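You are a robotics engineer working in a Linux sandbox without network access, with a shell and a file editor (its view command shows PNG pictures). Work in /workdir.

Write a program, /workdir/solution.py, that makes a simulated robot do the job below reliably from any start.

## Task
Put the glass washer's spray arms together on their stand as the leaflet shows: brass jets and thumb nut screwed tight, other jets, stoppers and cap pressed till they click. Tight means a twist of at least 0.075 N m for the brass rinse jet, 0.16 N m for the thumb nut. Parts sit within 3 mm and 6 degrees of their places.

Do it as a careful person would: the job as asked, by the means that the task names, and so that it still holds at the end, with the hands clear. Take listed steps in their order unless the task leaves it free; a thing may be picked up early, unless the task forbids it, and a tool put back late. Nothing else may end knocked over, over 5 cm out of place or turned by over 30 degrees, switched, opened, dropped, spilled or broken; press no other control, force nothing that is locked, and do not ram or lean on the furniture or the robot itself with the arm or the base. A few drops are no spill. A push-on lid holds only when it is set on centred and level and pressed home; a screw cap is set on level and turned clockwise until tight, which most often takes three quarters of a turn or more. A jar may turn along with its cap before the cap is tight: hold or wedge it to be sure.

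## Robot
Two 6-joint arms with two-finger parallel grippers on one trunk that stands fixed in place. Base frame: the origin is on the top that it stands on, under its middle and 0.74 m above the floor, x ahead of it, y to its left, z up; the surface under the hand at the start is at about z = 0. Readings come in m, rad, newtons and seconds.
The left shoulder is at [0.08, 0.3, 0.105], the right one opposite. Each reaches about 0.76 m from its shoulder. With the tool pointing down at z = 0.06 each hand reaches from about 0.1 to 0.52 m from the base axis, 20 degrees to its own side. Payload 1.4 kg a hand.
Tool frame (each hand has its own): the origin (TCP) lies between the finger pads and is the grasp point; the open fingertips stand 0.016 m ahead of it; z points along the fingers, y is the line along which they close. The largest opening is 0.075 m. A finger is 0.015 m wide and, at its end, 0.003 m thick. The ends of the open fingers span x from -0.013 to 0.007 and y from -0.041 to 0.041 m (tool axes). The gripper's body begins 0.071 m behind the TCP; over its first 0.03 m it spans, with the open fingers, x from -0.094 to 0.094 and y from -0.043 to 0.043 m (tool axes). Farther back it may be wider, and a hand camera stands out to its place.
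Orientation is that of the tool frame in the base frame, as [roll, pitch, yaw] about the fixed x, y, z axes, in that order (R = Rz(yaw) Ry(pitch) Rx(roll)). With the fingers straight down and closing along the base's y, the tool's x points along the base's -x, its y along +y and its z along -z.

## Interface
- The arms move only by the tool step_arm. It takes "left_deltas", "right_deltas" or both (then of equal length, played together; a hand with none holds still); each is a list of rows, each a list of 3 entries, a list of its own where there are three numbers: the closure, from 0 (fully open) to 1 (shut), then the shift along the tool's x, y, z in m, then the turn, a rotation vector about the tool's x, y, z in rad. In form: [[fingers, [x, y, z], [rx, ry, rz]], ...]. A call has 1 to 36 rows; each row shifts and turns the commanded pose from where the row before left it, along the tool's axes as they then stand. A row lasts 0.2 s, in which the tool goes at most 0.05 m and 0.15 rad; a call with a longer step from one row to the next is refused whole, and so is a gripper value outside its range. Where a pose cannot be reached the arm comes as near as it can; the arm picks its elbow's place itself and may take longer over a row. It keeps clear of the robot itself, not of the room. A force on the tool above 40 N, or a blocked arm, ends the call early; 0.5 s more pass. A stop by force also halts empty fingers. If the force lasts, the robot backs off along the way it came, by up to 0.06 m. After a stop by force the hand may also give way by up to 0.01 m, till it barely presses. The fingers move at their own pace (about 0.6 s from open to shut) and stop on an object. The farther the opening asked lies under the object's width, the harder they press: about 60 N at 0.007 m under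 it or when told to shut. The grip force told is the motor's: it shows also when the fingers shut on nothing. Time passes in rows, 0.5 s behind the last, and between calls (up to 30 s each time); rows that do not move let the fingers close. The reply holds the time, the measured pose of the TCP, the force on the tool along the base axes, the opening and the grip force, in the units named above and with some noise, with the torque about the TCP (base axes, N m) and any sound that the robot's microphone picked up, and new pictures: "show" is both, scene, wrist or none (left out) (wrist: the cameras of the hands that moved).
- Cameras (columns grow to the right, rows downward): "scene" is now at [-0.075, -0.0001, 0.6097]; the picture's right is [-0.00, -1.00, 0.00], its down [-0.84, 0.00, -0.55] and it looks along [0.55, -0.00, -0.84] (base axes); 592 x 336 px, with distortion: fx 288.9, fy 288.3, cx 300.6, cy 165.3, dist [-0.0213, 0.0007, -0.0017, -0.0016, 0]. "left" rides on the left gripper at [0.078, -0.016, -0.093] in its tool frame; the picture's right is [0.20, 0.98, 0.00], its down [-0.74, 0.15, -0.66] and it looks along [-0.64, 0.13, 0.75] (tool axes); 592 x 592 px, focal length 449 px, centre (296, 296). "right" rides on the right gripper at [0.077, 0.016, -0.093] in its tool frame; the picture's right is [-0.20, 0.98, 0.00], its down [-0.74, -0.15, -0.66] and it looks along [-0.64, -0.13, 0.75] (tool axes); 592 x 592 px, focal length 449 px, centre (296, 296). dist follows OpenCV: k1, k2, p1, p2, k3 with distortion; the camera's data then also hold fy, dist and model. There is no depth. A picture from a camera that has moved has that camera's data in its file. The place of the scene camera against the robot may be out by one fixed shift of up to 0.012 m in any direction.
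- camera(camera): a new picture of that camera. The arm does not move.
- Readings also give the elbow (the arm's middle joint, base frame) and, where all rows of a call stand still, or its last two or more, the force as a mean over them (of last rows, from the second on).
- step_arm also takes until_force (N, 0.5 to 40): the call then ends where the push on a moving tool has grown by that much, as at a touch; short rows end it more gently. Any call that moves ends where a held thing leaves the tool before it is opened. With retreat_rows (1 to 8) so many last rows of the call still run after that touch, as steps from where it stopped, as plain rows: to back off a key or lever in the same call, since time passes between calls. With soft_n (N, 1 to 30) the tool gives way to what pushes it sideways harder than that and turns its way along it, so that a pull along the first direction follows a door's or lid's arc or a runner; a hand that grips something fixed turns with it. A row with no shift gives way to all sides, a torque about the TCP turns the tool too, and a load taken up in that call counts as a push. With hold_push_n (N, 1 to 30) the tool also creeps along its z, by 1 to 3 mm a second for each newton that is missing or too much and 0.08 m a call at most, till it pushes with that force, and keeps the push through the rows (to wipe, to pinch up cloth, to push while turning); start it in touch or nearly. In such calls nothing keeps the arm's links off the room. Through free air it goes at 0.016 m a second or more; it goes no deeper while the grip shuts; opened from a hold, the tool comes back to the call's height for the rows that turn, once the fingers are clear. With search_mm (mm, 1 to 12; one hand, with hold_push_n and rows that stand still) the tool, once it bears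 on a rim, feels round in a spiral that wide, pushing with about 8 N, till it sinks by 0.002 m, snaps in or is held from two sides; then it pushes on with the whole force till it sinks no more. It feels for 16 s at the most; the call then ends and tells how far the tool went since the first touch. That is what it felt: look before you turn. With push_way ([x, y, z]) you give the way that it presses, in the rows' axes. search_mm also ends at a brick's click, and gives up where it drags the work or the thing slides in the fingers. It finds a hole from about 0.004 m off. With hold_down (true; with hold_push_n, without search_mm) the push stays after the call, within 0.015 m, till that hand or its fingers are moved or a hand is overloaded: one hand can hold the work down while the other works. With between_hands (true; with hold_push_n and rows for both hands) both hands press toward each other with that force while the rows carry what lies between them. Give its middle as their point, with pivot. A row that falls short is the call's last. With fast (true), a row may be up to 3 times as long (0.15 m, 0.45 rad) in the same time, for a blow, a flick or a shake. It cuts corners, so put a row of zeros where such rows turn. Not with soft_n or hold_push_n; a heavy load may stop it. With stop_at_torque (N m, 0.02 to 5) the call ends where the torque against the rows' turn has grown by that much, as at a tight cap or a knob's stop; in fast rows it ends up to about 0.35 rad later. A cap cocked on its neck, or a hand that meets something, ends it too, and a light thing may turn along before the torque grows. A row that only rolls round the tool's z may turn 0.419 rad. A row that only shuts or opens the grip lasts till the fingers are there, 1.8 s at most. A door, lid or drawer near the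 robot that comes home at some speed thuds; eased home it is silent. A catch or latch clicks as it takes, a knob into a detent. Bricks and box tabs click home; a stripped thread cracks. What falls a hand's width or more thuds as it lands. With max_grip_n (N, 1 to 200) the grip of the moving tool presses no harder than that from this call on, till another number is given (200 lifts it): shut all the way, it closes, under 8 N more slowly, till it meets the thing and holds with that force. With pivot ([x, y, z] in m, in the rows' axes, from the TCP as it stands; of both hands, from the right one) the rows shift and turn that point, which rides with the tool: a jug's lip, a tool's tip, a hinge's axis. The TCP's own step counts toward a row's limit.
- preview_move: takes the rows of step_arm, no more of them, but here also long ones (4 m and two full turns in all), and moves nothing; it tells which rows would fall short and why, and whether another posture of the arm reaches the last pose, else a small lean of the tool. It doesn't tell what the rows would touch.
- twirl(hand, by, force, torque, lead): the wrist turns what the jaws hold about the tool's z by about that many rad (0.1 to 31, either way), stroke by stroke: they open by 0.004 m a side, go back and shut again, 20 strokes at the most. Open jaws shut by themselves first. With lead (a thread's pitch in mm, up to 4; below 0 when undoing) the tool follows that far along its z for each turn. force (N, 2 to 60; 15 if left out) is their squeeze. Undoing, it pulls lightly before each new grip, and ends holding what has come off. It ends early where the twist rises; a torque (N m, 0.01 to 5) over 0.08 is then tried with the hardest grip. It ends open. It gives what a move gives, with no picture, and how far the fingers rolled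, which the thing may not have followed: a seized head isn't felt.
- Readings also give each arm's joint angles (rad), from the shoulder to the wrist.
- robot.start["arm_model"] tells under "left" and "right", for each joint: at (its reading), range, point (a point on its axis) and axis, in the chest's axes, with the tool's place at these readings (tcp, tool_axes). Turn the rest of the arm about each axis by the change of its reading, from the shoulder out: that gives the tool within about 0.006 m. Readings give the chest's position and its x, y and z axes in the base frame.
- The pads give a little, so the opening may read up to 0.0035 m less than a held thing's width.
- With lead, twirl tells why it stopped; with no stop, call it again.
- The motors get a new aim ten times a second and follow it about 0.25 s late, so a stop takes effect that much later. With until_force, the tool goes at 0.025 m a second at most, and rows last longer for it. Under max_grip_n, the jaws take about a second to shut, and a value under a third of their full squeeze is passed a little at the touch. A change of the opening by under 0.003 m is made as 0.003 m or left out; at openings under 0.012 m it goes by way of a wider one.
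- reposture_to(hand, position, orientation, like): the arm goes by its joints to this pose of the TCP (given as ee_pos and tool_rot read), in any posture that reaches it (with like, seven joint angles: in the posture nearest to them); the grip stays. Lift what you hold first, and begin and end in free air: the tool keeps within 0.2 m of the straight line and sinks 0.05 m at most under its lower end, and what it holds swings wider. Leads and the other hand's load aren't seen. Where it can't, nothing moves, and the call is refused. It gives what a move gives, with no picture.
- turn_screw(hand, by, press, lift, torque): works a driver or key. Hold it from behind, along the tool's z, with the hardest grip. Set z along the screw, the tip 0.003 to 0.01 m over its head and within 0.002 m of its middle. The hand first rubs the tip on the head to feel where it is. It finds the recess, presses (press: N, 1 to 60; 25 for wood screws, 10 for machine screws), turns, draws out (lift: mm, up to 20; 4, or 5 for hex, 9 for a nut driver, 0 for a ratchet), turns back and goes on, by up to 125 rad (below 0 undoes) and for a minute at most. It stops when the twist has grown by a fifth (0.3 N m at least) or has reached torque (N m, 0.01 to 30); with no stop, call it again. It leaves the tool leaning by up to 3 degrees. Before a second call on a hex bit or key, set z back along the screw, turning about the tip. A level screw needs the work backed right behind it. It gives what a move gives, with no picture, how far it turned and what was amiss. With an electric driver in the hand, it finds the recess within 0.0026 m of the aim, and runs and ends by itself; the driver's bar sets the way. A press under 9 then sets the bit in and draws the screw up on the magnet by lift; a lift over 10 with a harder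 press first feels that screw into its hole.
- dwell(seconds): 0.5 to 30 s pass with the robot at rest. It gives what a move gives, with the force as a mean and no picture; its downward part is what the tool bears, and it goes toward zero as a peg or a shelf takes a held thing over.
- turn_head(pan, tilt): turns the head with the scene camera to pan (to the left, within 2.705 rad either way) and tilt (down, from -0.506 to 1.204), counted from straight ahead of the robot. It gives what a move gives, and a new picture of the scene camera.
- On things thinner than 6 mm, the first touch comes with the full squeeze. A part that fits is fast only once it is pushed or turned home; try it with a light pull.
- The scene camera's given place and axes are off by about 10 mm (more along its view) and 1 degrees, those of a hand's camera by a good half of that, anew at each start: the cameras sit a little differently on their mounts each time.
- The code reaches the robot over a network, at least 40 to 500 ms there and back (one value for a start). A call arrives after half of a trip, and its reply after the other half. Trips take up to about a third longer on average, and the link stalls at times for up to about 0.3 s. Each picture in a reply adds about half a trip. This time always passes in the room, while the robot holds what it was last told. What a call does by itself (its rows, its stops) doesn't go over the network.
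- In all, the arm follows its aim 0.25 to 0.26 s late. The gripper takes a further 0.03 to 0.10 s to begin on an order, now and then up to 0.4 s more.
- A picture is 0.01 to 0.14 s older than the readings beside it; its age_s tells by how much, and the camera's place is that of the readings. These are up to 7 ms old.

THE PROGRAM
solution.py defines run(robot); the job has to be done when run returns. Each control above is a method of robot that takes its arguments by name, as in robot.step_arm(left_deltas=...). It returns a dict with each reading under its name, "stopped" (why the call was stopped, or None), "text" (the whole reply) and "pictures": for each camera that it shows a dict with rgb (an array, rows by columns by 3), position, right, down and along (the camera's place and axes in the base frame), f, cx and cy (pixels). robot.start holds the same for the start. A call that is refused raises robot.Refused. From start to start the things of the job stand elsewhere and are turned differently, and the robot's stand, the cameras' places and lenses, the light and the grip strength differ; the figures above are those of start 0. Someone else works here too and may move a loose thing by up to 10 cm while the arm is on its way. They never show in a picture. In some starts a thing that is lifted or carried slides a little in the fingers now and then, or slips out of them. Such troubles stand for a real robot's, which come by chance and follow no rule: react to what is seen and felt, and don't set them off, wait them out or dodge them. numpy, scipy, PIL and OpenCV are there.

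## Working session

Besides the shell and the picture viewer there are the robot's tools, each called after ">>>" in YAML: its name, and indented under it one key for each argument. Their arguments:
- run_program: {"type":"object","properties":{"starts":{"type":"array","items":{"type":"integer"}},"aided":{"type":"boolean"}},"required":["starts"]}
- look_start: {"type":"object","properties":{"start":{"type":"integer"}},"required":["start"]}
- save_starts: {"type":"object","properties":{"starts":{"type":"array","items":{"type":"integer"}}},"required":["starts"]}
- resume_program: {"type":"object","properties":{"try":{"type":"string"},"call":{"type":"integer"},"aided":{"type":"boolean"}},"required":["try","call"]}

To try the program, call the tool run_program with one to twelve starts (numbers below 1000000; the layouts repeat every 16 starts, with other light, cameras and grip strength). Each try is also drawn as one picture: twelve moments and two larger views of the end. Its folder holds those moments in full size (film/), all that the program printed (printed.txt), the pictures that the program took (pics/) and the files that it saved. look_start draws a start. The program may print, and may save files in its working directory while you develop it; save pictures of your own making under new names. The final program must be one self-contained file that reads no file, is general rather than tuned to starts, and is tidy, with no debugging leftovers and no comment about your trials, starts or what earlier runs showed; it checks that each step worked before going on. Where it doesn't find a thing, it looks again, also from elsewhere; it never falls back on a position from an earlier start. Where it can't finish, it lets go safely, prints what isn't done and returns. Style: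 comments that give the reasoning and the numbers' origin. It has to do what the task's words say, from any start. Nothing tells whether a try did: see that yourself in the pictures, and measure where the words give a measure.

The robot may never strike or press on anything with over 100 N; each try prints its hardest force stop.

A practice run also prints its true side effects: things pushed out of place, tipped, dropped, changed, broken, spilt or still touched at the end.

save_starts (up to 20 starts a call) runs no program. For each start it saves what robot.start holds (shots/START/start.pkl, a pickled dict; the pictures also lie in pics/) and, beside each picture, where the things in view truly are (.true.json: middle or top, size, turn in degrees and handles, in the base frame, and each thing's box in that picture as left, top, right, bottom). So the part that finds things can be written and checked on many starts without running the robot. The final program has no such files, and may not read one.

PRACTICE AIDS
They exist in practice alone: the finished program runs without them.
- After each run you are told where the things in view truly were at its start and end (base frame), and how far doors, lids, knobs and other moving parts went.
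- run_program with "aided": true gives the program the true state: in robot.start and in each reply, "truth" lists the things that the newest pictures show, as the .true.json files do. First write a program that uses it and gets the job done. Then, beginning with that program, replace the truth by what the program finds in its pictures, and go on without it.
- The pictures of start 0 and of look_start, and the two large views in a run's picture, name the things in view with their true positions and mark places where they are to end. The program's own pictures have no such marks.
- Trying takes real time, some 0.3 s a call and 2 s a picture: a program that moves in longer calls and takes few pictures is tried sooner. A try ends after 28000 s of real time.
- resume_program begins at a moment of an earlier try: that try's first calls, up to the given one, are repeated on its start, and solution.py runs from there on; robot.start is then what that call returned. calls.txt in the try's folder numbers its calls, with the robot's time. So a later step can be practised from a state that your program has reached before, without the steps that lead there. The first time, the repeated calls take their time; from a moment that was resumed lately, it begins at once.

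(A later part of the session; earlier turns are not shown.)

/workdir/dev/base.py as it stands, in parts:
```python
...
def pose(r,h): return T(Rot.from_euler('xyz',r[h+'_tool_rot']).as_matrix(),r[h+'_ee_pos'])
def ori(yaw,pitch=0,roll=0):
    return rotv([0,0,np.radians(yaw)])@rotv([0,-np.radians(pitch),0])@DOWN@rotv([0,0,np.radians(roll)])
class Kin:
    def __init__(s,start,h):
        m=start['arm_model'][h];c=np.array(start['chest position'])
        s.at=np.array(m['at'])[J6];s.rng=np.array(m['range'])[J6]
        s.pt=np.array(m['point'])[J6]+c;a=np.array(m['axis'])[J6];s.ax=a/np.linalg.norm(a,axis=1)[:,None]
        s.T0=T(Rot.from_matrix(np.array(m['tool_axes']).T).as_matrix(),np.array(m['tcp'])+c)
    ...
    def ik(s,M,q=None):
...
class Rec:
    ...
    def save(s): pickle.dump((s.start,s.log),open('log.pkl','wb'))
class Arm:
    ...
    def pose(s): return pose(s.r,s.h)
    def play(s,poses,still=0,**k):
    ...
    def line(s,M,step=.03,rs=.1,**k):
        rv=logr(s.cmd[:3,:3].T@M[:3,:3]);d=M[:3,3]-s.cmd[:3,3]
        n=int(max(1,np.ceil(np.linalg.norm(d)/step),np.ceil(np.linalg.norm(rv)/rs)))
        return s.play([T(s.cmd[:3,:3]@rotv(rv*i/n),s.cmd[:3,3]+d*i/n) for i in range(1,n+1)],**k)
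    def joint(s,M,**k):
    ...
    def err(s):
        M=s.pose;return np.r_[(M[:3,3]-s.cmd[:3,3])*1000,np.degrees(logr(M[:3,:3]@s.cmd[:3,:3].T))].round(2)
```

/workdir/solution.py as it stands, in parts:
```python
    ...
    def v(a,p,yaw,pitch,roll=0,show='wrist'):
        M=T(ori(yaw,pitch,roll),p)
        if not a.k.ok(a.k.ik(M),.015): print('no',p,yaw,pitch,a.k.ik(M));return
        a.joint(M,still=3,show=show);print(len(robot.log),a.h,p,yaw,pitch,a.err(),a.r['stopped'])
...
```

View /workdir/tmp/m1.png

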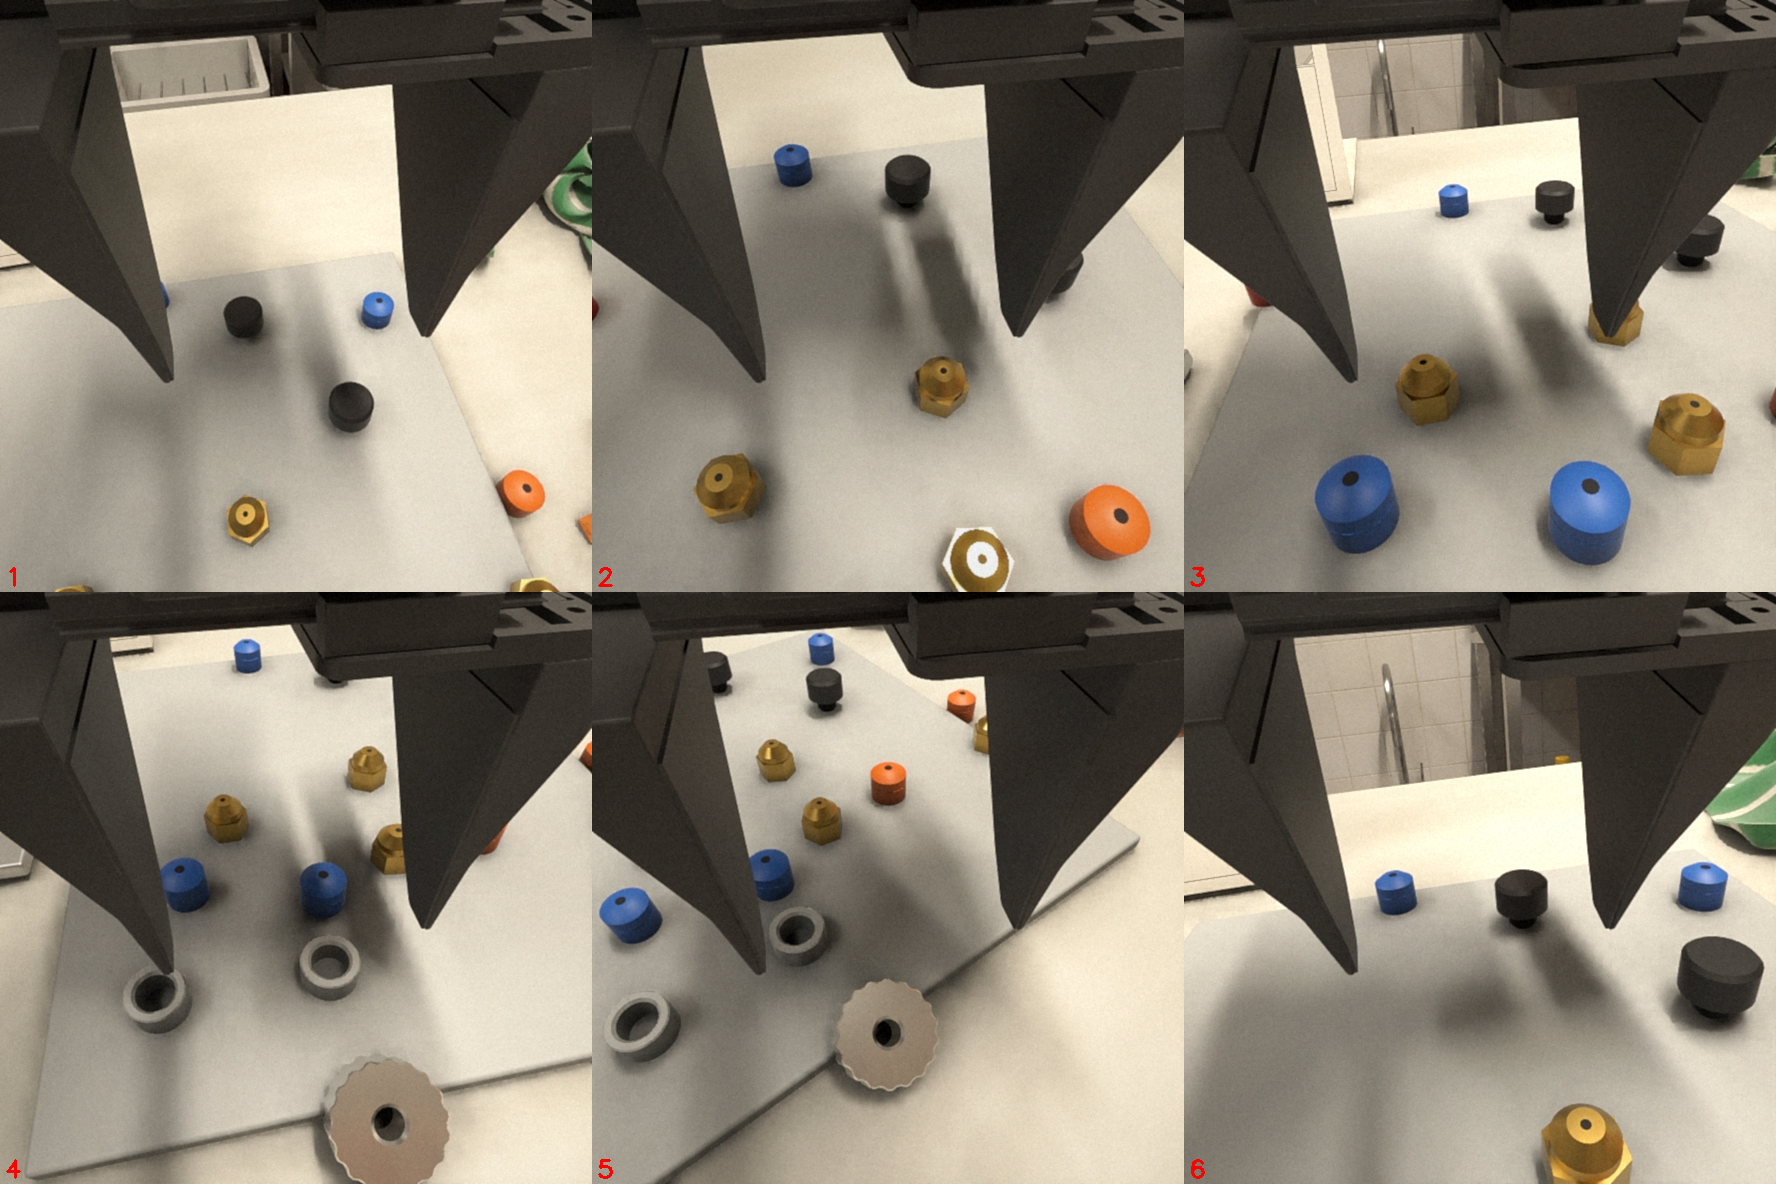

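View /workdir/tmp/m2.png

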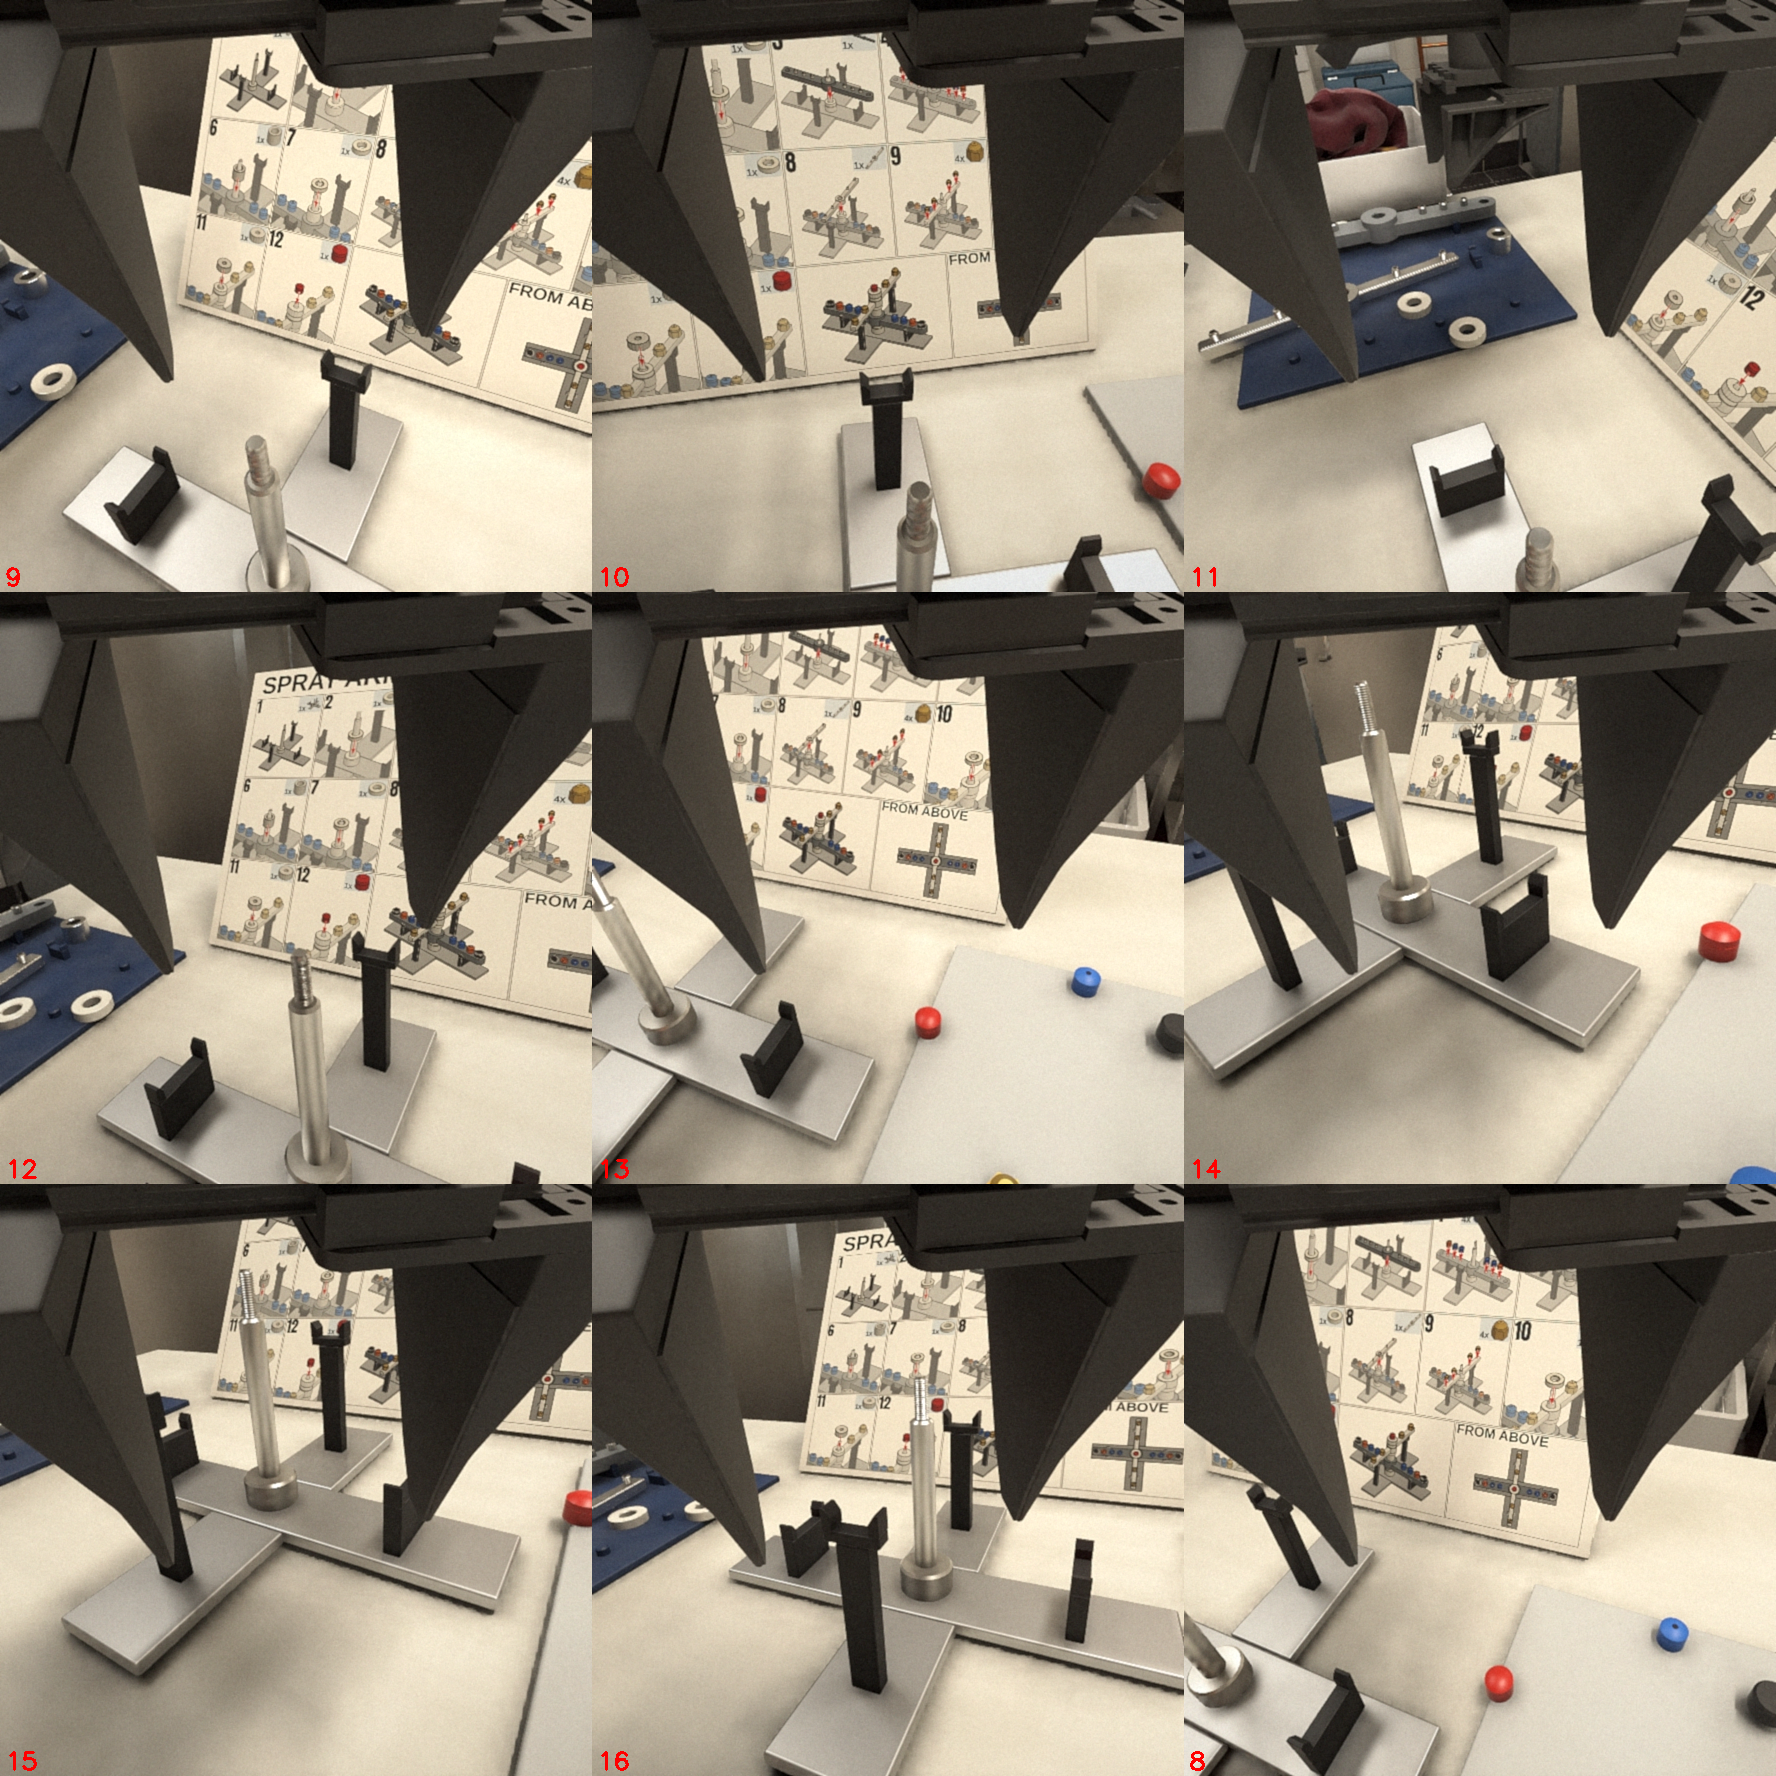

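View /workdir/tmp/m3.png

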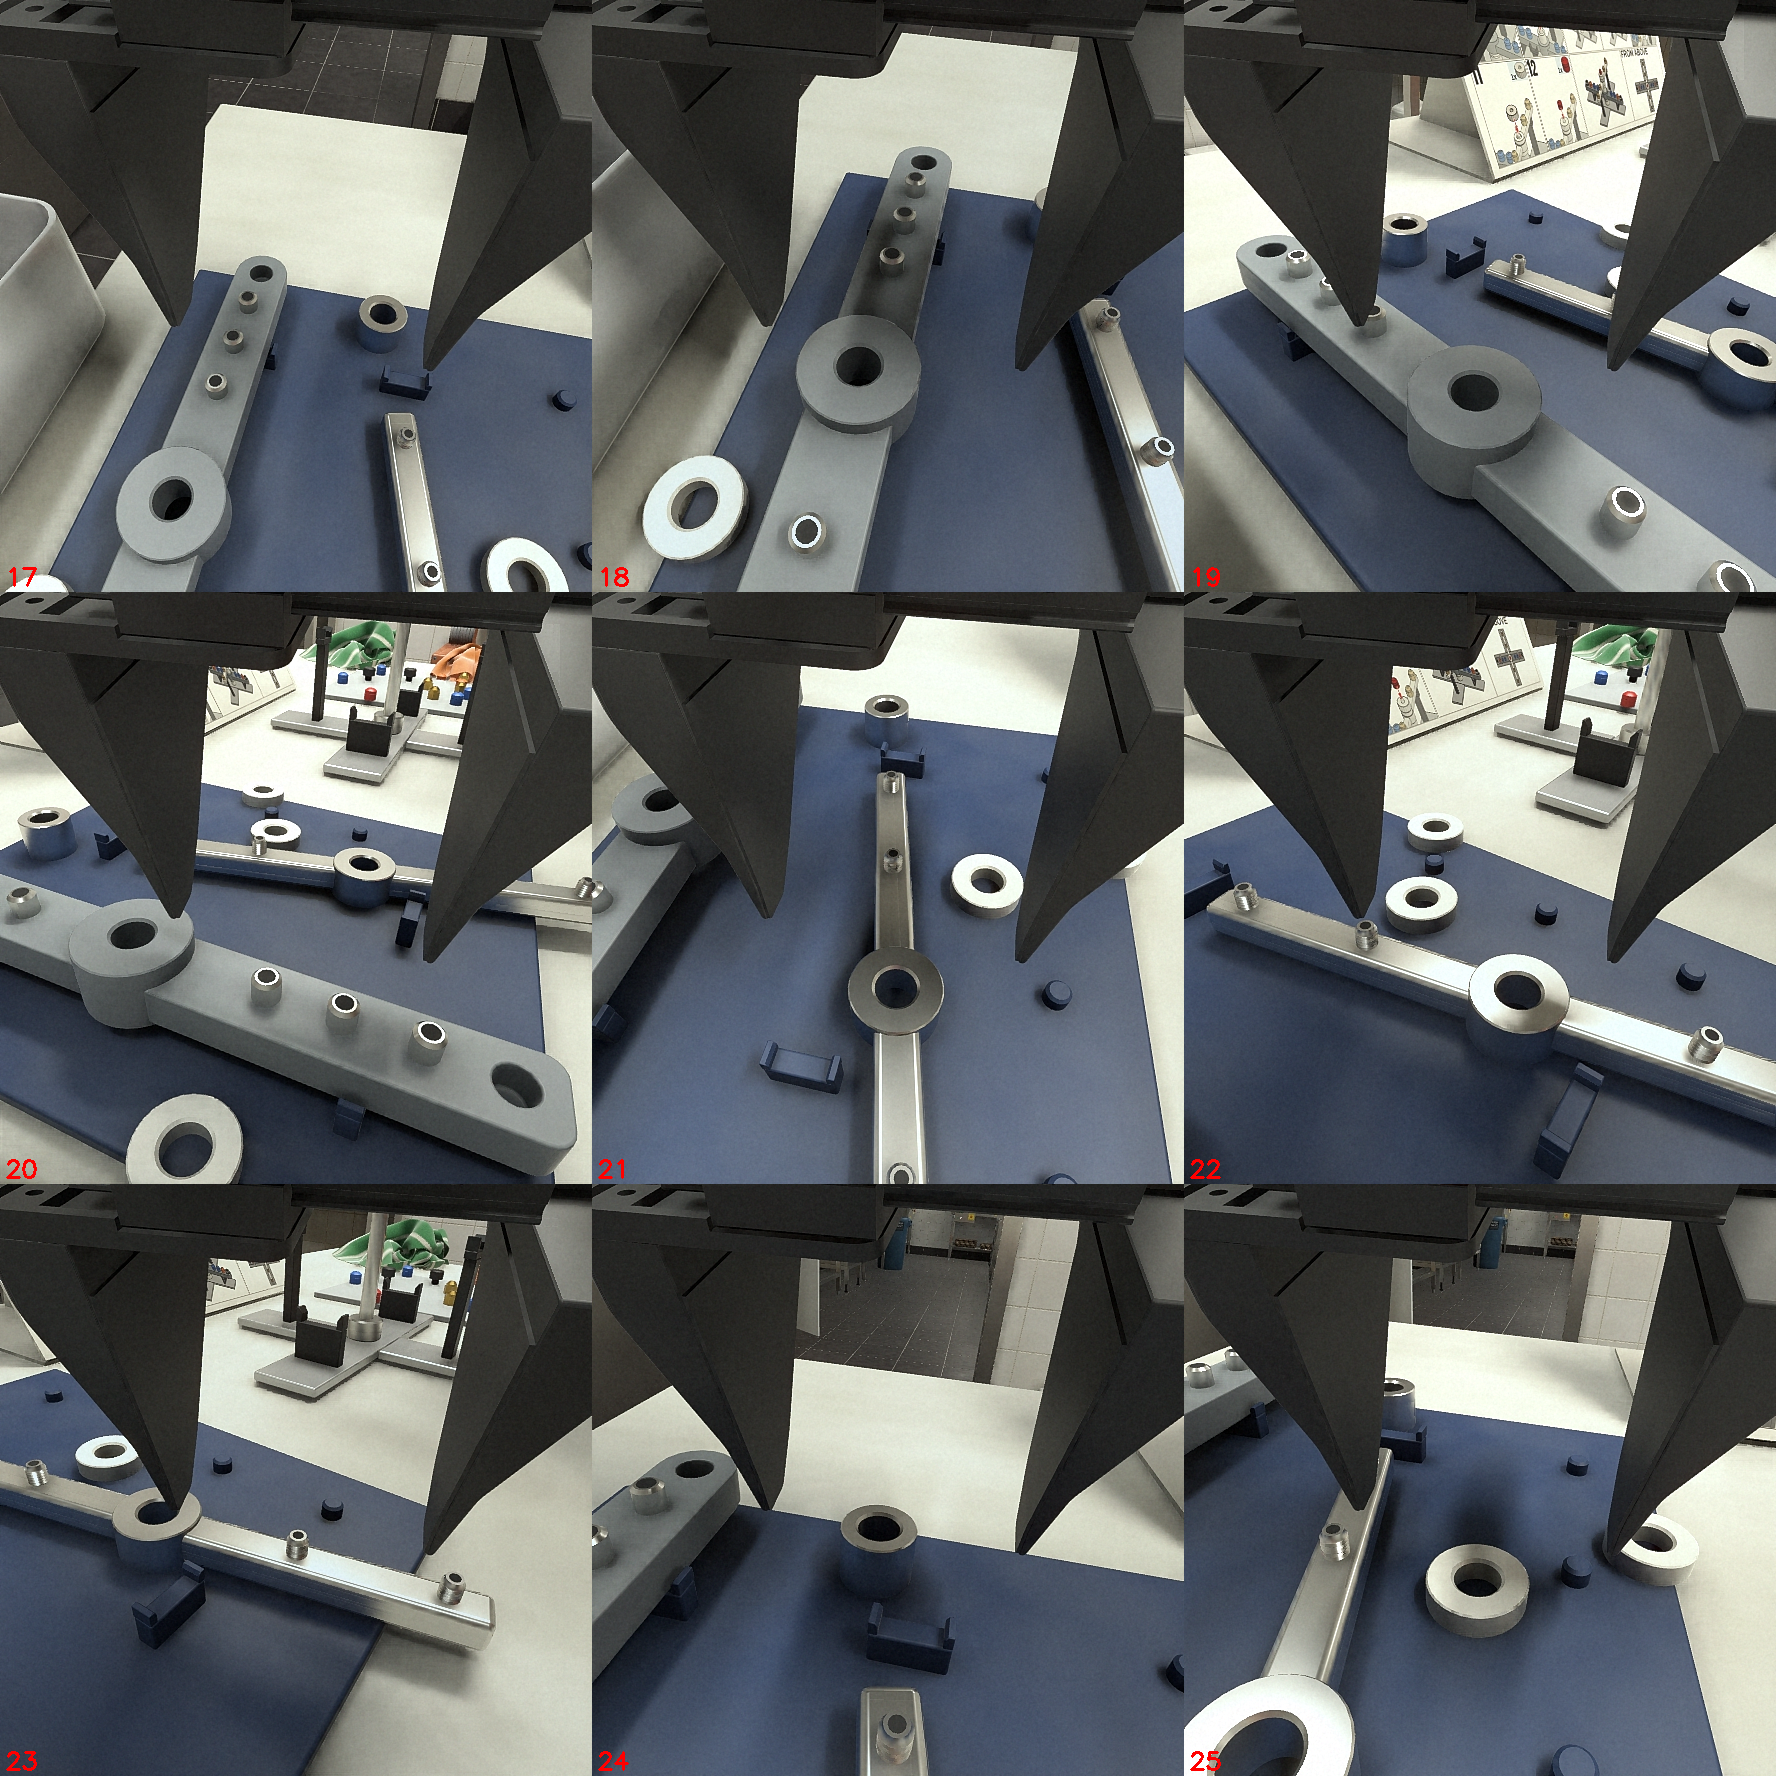

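View /workdir/tmp/m4.png

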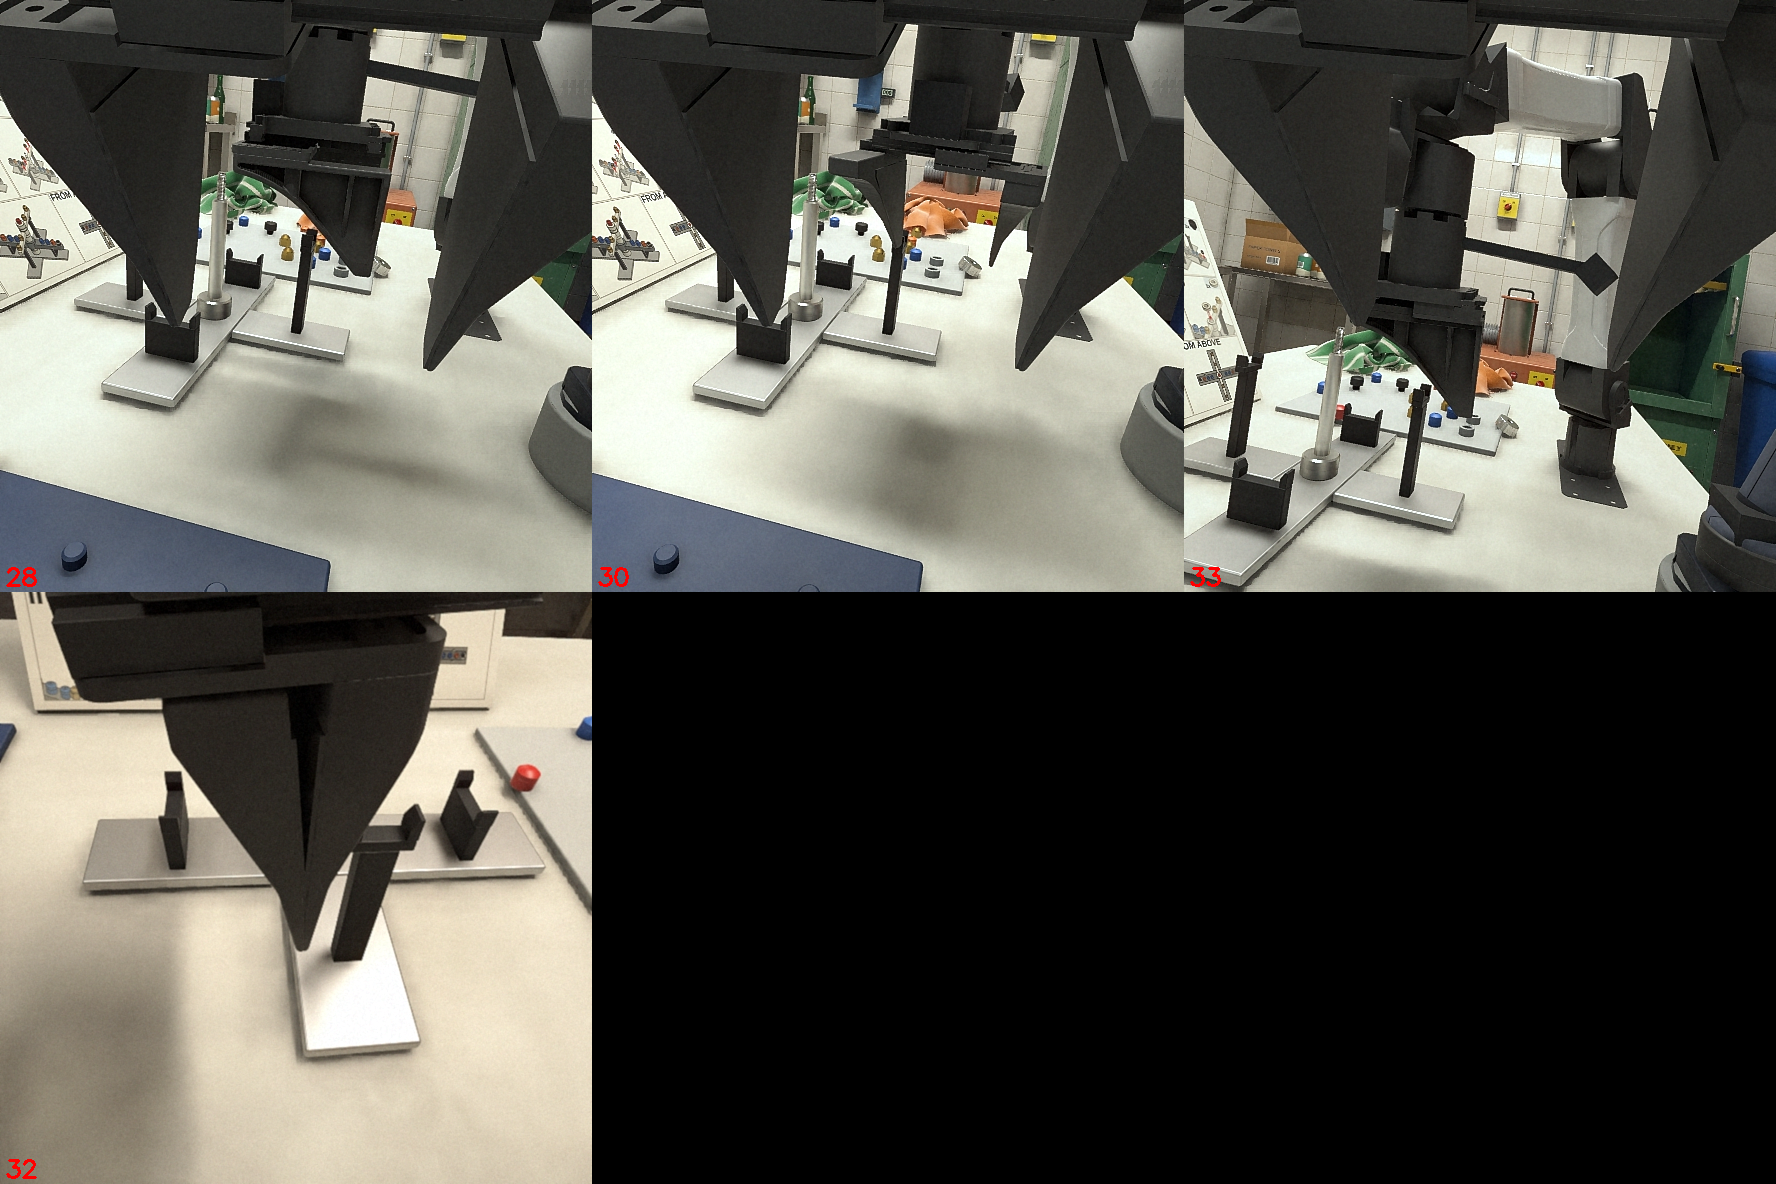

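```bash
cd /workdir
cat > dev/vis.py <<'E'
import numpy as np, cv2
from scipy.spatial.transform import Rotation as Rot
def rotv(v): return cv2.Rodrigues(np.asarray(v,float))[0]
def logr(R): return Rot.from_matrix(R).as_rotvec()
def T(R=None,p=(0,0,0)):
    M=np.eye(4)
    if R is not None: M[:3,:3]=R
    M[:3,3]=p;return M
inv=np.linalg.inv
def app(M,P): return P@M[:3,:3].T+M[:3,3]
def unit(v): return v/np.maximum(np.linalg.norm(v,axis=-1,keepdims=True),1e-12)
class Lathe:
    """profile: closed (r,z) outline in mm, counter-clockwise (bottom first, outwards, up, inwards)"""
    def __init__(s,profile,at=(0,0,0),smooth=(),dark=()):
        s.p=np.array(profile,float)/1000;s.at=np.array(at,float)/1000;s.smooth=smooth
        d=np.roll(s.p,-1,0)-s.p;s.d=d;s.n=unit(np.c_[d[:,1],-d[:,0]])
        s.real=(s.p[:,0]+np.roll(s.p[:,0],-1))>0
    def edges(s,eye,step):
        e=eye-s.at;P=[];D=[]
        for i,(r,z) in enumerate(s.p):
            if r>0:
                a=np.linspace(0,2*np.pi,max(12,int(2*np.pi*r/step)),endpoint=False);c,sn=np.cos(a),np.sin(a)
                out=e[0]*c+e[1]*sn-r
                f=[s.n[k,0]*out+s.n[k,1]*(e[2]-z)>0 for k in (i-1,i)]
                keep=f[0]^f[1] if i in s.smooth else f[0]|f[1]
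                P.append(np.c_[r*c,r*sn,z+0*c][keep]);D.append(np.c_[-sn,c,0*c][keep])
            nr,nz=s.n[i]
            if s.real[i] and nr>0.05:
                k=(r-nz/nr*(e[2]-z))/max(np.hypot(e[0],e[1]),1e-9)
                if abs(k)<1:
                    m=max(1,round(np.linalg.norm(s.d[i])/step));t=(np.arange(m)+.5)/m
                    rz=s.p[i]+t[:,None]*s.d[i]
                    for a in np.arctan2(e[1],e[0])+np.arccos(k)*np.array([1,-1]):
                        B=np.array([[np.cos(a),np.sin(a),0],[0,0,1]])
                        P.append(rz@B);D.append(np.tile(unit(s.d[i])@B,(m,1)))
        return np.vstack(P)+s.at,np.vstack(D)
    def hides(s,P,V):
        O=(P-s.at)[:,None];V=V[:,None];p=s.p[s.real];d=s.d[s.real].copy()
        d[np.abs(d[:,1])<1e-6,1]=1e-6
        k=d[:,0]/d[:,1];r0=p[:,0]+k*(O[...,2]-p[:,1]);rv=k*V[...,2]
        a=V[...,0]**2+V[...,1]**2-rv**2;b=O[...,0]*V[...,0]+O[...,1]*V[...,1]-r0*rv;c=O[...,0]**2+O[...,1]**2-r0**2
        disc=b*b-a*c;root=np.sqrt(np.maximum(disc,0));hit=False
        for sg in (1,-1):
            t=(-b+sg*root)/a;u=(O[...,2]+t*V[...,2]-p[:,1])/d[:,1]
            hit=hit|((disc>0)&(t>6e-4)&(u>=0)&(u<=1))
        return hit.any(1)
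class Prism:
    def __init__(s,poly,z0,z1):
        s.p=np.array(poly,float)/1000;s.z=np.array([z0,z1])/1000
        s.d=np.roll(s.p,-1,0)-s.p;n=unit(np.c_[s.d[:,1],-s.d[:,0]])
        s.N=np.vstack([np.c_[n,0*n[:,0]],[[0,0,-1],[0,0,1]]]);s.c=np.r_[(n*s.p).sum(1),-s.z[0],s.z[1]]
    def edges(s,eye,step):
        f=s.N@eye>s.c;P=[np.zeros((0,3))];D=[np.zeros((0,3))];n=len(s.p)
        def seg(a,b):
            m=max(1,round(np.linalg.norm(b-a)/step));t=(np.arange(m)+.5)/m
            P.append(a+t[:,None]*(b-a));D.append(np.tile(unit(b-a),(m,1)))
        for i in range(n):
            for k in (0,1):
                if f[i] or f[n+k]: seg(np.r_[s.p[i],s.z[k]],np.r_[s.p[i]+s.d[i],s.z[k]])
            if f[i]!=f[(i-1)%n] : seg(np.r_[s.p[i],s.z[0]],np.r_[s.p[i],s.z[1]])
        return np.vstack(P),np.vstack(D)
    def hides(s,P,V):
        num=s.c-P@s.N.T-1e-4;den=V@s.N.T;den[np.abs(den)<1e-9]=1e-9;t=num/den
        return np.where(den>0,t,np.inf).min(1)>np.maximum(np.where(den<0,t,-np.inf).max(1),0)
def box(x0,x1,y0,y1,z0,z1):
    x0,x1=sorted((x0,x1));y0,y1=sorted((y0,y1))
    return Prism([(x0,y0),(x1,y0),(x1,y1),(x0,y1)],z0,z1)
def cyl(r,z0,z1,at=(0,0,0),bore=0): return Lathe([(bore,z0),(r,z0),(r,z1),(bore,z1)],at)
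def outline(shapes,eye,step):
    E=[s.edges(eye,step) for s in shapes];P=np.vstack([e[0] for e in E]);D=np.vstack([e[1] for e in E])
    V=unit(eye-P);ok=np.ones(len(P),bool)
    for s in shapes: ok&=~s.hides(P,V)
    return P[ok],D[ok]
def sample(img,uv):
    sh=uv.shape[:-1];u=uv.reshape(-1,2).astype(np.float32);n=len(u)
    u=np.vstack([u,np.zeros((-n%1024,2),np.float32)]).reshape(-1,1024,2)
    o=cv2.remap(img,u,None,cv2.INTER_LINEAR,borderMode=cv2.BORDER_CONSTANT)
    return o.reshape((-1,)+img.shape[2:])[:n].reshape(sh+img.shape[2:])
def campose(pic):
    return T(Rot.from_matrix(np.array([pic['right'],pic['down'],pic['along']]).T).as_matrix(),pic['position'])
class View:
    def __init__(s,pic,mask=None):
        s.rgb=pic['rgb'];s.f=pic['f'];s.c=np.array([pic['cx'],pic['cy']])-.5;s.pose=campose(pic)
        s.log=cv2.GaussianBlur(np.log(s.rgb.astype(np.float32)+25),(0,0),.8)
        s.free=np.ones(s.rgb.shape[:2],np.float32) if mask is None else mask.astype(np.float32)
        s.free[:3]=s.free[-3:]=0;s.free[:,:3]=s.free[:,-3:]=0
    def px(s,C): return s.c+s.f*C[...,:2]/np.maximum(C[...,2:],1e-3)
    def project(s,P): return s.px(app(inv(s.pose),P))
    def points(s,shapes,M,step_px=4):
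        """M: object in camera frame"""
        P,D=outline(shapes,inv(M)[:3,3],step_px*np.linalg.norm(M[:3,3])/s.f)
        C=app(M,P);uv=s.px(C);t=unit(s.px(app(M,P+D*1e-4))-uv);n=np.c_[-t[:,1],t[:,0]]
        ok=(sample(s.free,uv)>.99)&(C[:,2]>.02)
        return P[ok],C[ok],uv[ok],n[ok]
    def seek(s,uv,n,reach):
        k=np.arange(-reach-2,reach+2.1,.5);t=np.c_[n[:,1],-n[:,0]]
        G=uv[:,None]+k[None,:,None]*n[:,None]
        pr=sum(sample(s.log,G+j*t[:,None]) for j in (-1.5,0,1.5))/3
        g=np.linalg.norm(pr[:,2:]-pr[:,:-2],axis=2);k=k[1:-1]
        fr=cv2.erode(sample(s.free,G),np.ones((1,7),np.uint8))[:,2:-2]>.99
        a,b,c=g[:,:-2],g[:,1:-1],g[:,2:];k=k[1:-1]
        off=k+.25*(a-c)/np.minimum(a-2*b+c,-1e-9)
        w=np.where((b>=a)&(b>c)&fr,b**2/(b**2+.06**2),0)
        i=(w*np.sqrt(np.sqrt(b))*np.exp(-.5*(k/(.7*reach))**2)).argmax(1);r=np.arange(len(uv))
        return np.where(w[r,i]>0,off[r,i],0),w[r,i]
    def jac(s,C,n,M):
        """d residual / d(shift, turn about object's origin), camera axes"""
        g=s.f*np.c_[n/C[:,2:],-(n*C[:,:2]).sum(1)/C[:,2]**2]
        return np.c_[g,np.cross(C-M[:3,3],g)]
    def fit(s,shapes,M,sp=.02,sr=.2,reaches=(12,8,5,3,2,2),step=4):
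        M0=M;W=np.diag([1/sp**2]*3+[1/sr**2]*3)
        for reach in reaches:
            P,C,uv,n=s.points(shapes,M,step)
            if len(P)<6: return M,np.zeros((6,6)),0
            d,w=s.seek(uv,n,reach);J=s.jac(C,n,M);x=np.zeros(6)
            e=np.r_[M[:3,3]-M0[:3,3],logr(M[:3,:3]@M0[:3,:3].T)]
            for sc in (reach,reach/2,reach/3,reach/4):
                ww=w/(1+((d-J@x)/sc)**2)**2;H=J.T@(J*ww[:,None])
                x=np.linalg.solve(H+W,J.T@(ww*d)-W@e)
            M=T(rotv(x[3:])@M[:3,:3],M[:3,3]+x[:3])
        return M,H,float((w*np.exp(-.5*(d-J@x)**2)).mean())
    def draw(s,im,shapes,M,col=(0,0,255),k=1):
        for p in s.points(shapes,M,3)[2]: cv2.circle(im,tuple(((p+.5)*k*8-4).astype(int)),6,col,-1,cv2.LINE_AA,3)
def pnp(v,P,uv,M):
    from scipy.optimize import least_squares
    f=lambda x:T(rotv(x[3:])@M[:3,:3],M[:3,3]+x[:3])
    r=least_squares(lambda x:(v.px(app(f(x),P))-uv).ravel(),np.zeros(6));return f(r.x),r.fun
E
cat > dev/a1.py <<'E'
import pickle,sys;sys.path.insert(0,'dev')
from vis import *
from scipy.optimize import least_squares
np.set_printoptions(suppress=True,linewidth=200,precision=2)
s,L=pickle.load(open('runs/006_start0/log.pkl','rb'))
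off={9:(0,0),10:(592,0),11:(1184,0),12:(0,592),13:(592,592),14:(1184,592),15:(0,1184),16:(592,1184),8:(1184,1184)}
# world-aligned frame centred on spindle: wash bar along y, cross along x
names='wl ww th cl cw lo lw lz hi hz sh col hw'.split();x0=[145,28,8,135,26,90,21,50,90,110,125,22,14]
def pts(p):
    g=dict(zip(names,p));wl,ww,th,cl,cw,lo,lw,lz,hi,hz,sh,col,hw=p
    return dict(top=(0,0,148),sh=(0,0,sh),col=(0,0,col),wRn=(-ww,-145,th),wRf=(ww,-145,th),wLn=(-ww,145,th),wLf=(ww,145,th),cNl=(-135,cw,th),cNr=(-135,-cw,th),cFl=(135,cw,th),cFr=(135,-cw,th),
      inNr=(-ww,-cw,th),inFr=(ww,-cw,th),loRf=(lw,-lo,lz),loRn=(-lw,-lo,lz),loLf=(lw,lo,lz),loLn=(-lw,lo,lz),hiFl=(hi,hw,hz),hiFr=(hi,-hw,hz),hiNl=(-hi,hw,hz),hiNr=(-hi,-hw,hz),wRn0=(-ww,-145,0),cNr0=(-135,-cw,0))
A={14:dict(top=(1361,683),sh=(1372,733),col=(1405,889),wRn=(1584,1033),wRf=(1640,969),cNr=(1218,1063),inNr=(1402,947),cFr=(1556,845),loRf=(1538,876),loRn=(1488,908),hiFl=(1465,733),hiFr=(1495,735),wRn0=(1582,1049),cNr0=(1222,1078)),
15:dict(top=(243,1272),sh=(251,1321),col=(270,1480),wRn=(494,1597),wRf=(520,1535),cNr=(135,1660),cNl=(62,1615),inNr=(280,1532),cFr=(392,1433),hiFl=(314,1322),hiFr=(346,1323),wRn0=(492,1611),cNr0=(139,1675)),
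12:dict(top=(300,957),sh=(305,1003),col=(318,1153),wLn=(97,1116),wLf=(160,1056),cFr=(436,1030),inFr=(388,1150),loLf=(198,1041),loLn=(149,1085),hiFl=(357,937),hiFr=(396,946)),
9:dict(top=(256,441),sh=(260,478),wLn=(63,512),wLf=(127,446),cFr=(403,422),inFr=(347,560),loLf=(160,451),loLn=(109,506),hiFl=(326,355),hiFr=(368,367)),
16:dict(top=(920,1380),sh=(921,1422),col=(926,1570),wLn=(729,1568),inNr=(954,1626),cNl=(765,1752),hiNl=(833,1506),hiNr=(884,1510),hiFl=(947,1413),hiFr=(979,1416),cFr=(1006,1510))}
V={i:View(L[i-1][2]['pictures']['right']) for i in A}
S=T(None,(.325,-.105,0))
def res(x):
    p=pts(x[:len(x0)]);o=[]
    for k,(i,a) in enumerate(A.items()):
        d=x[len(x0)+6*k:][:6];M=inv(V[i].pose@T(rotv(d[3:]/100),d[:3]/1000))@S
        o+=list((V[i].px(app(M,np.array([p[n] for n in a])/1000))-(591-(np.array(list(a.values()))-off[i]))).ravel())
    return np.r_[o,(x[:len(x0)]-x0)*.01]
r=least_squares(res,np.r_[x0,np.zeros(6*len(A))],loss='soft_l1');print(dict(zip(names,r.x.round(1))),r.fun.std())
for k,i in enumerate(A):
    d=r.x[len(x0)+6*k:][:6];C=V[i].pose@T(rotv(d[3:]/100),d[:3]/1000);E=C@inv(V[i].pose);tcp=np.array(L[i-1][2]['right_ee_pos'])
    print(i,'tcp err',(app(E,tcp)-tcp)*1000,'rot',np.degrees(logr(E[:3,:3])))
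E
python3 dev/a1.py
```

```text
{'wl': np.float64(145.0), 'ww': np.float64(27.9), 'th': np.float64(9.2), 'cl': np.float64(135.0), 'cw': np.float64(26.8), 'lo': np.float64(92.9), 'lw': np.float64(19.5), 'lz': np.float64(50.5), 'hi': np.float64(85.0), 'hz': np.float64(107.4), 'sh': np.float64(123.3), 'col': np.float64(25.5), 'hw': np.float64(12.4)} 1.313359023264695
14 tcp err [-4.28 -8.3  -3.38] rot [-0.6   2.31  0.91]
15 tcp err [ -2.04 -12.18  -4.49] rot [-1.6   2.04  1.33]
12 tcp err [-1.79 -8.99 -2.84] rot [-2.82  2.34  1.1 ]
9 tcp err [-0.37 -8.56  0.84] rot [-1.97  2.63  1.18]
16 tcp err [  0.94 -13.04  -4.41] rot [-4.1   0.67  0.87]
```

```bash
cd /workdir; cat > dev/crop.py <<'E'
import cv2,numpy as np
def crop(rgb,x,y,w,h,k,gain=1,rot=True,grid=10):
    im=rgb[::-1,::-1,::-1] if rot else rgb[:,:,::-1]
    im=np.ascontiguousarray(im[y:y+h,x:x+w]);im=(255*(im/255.)**(1/gain)).astype(np.uint8)
    im=cv2.resize(im,None,fx=k,fy=k,interpolation=cv2.INTER_CUBIC)
    if grid:
        for u in range(-(-x//grid)*grid,x+w,grid):
            p=int((u-x+.5)*k);cv2.line(im,(p,0),(p,8),(0,0,255),1)
            if u%(2*grid)==0: cv2.putText(im,str(u),(p-12,20),0,.4,(0,0,255),1)
        for u in range(-(-y//grid)*grid,y+h,grid):
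            p=int((u-y+.5)*k);cv2.line(im,(0,p),(8,p),(0,0,255),1)
            if u%(2*grid)==0: cv2.putText(im,str(u),(9,p+4),0,.4,(0,0,255),1)
    return im
def mont(ims,n,name):
    h=max(i.shape[0] for i in ims);w=max(i.shape[1] for i in ims)
    ims=[np.pad(i,((0,h-i.shape[0]),(0,w-i.shape[1]),(0,0))) for i in ims]
    while len(ims)%n: ims.append(ims[0]*0)
    cv2.imwrite(name,np.vstack([np.hstack(ims[i:i+n]) for i in range(0,len(ims),n)]))
E
python3 -c "
import pickle,sys;sys.path.insert(0,'dev')
from crop import *
s,L=pickle.load(open('runs/006_start0/log.pkl','rb'))
g=lambda i:list(L[i-1][2]['pictures'].values())[0]['rgb']
mont([crop(g(14),280,270,110,130,4,2),crop(g(16),205,300,110,130,4,2),crop(g(12),250,340,110,130,4,1),crop(g(14),130,70,110,130,4,1),crop(g(3),110,340,170,220,2.5,1),crop(g(6),470,320,110,130,4,2),crop(g(32),250,260,110,130,4,2),crop(g(20),240,360,110,130,4,1)],4,'tmp/m1.png')
"; cat > solution.py <<'E'
import sys; sys.path.insert(0,'/workdir/dev')
from base import *
def run(robot):
    robot=Rec(robot)
    try: go(robot)
    finally: robot.save()
def go(robot):
    a=Arm(robot,'right');b=Arm(robot,'left')
    def v(a,p,yaw,pitch,roll=0,show='wrist',side=0):
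        M=T(ori(yaw,pitch,roll)@rotv([np.radians(side),0,0]),p)
        if not a.k.ok(a.k.ik(M),.03): return
        a.joint(M,still=3,show=show);print(len(robot.log),a.h,np.round(p,3),round(yaw),round(pitch),a.err(),a.r['stopped'],[k for k in a.r if 'reach' in k])
        return True
    v(b,[.3,.25,.13],0,0,show='none')
    v(b,[.2,.13,.06],-110,0,show='none')
    for g in (0,.3,.6,.85,1,0):
        b.g=g;b.play([],still=6,show='wrist')
    v(b,[.3,.25,.13],0,0,show='none')
    v(a,[.3,-.45,.13],0,0,show='none')
    v(a,[.17,-.14,.13],90,0,show='none')
    v(a,[.12,-.1,.07],90,0,show='none')
    for g in (0,.3,.6,.85,1):
        a.g=g;a.play([],still=6,show='wrist')
    v(a,[.17,-.14,.2],60,20,show='none')
    rng=np.random.default_rng(1);n=0
    while n<40:
        yaw=rng.uniform(-90,150);pi=rng.uniform(-5,35);d=np.array([np.cos(np.radians(yaw)),np.sin(np.radians(yaw)),0])
        p=np.array([.325,-.105,rng.uniform(.175,.22)])+d*rng.uniform(-.08,.05)+np.r_[rng.uniform(-.04,.04,2),0]
        M=T(ori(yaw,pi),p)
        if (M@[.09,0,-.093,1])[2]<.2 or np.hypot(p[0]-.06,p[1]+.3)<.22: continue
        a.g=float(n%2)
        if v(a,p,yaw,pi,side=rng.uniform(-12,12)): n+=1
E
```

```text
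(no output)
```

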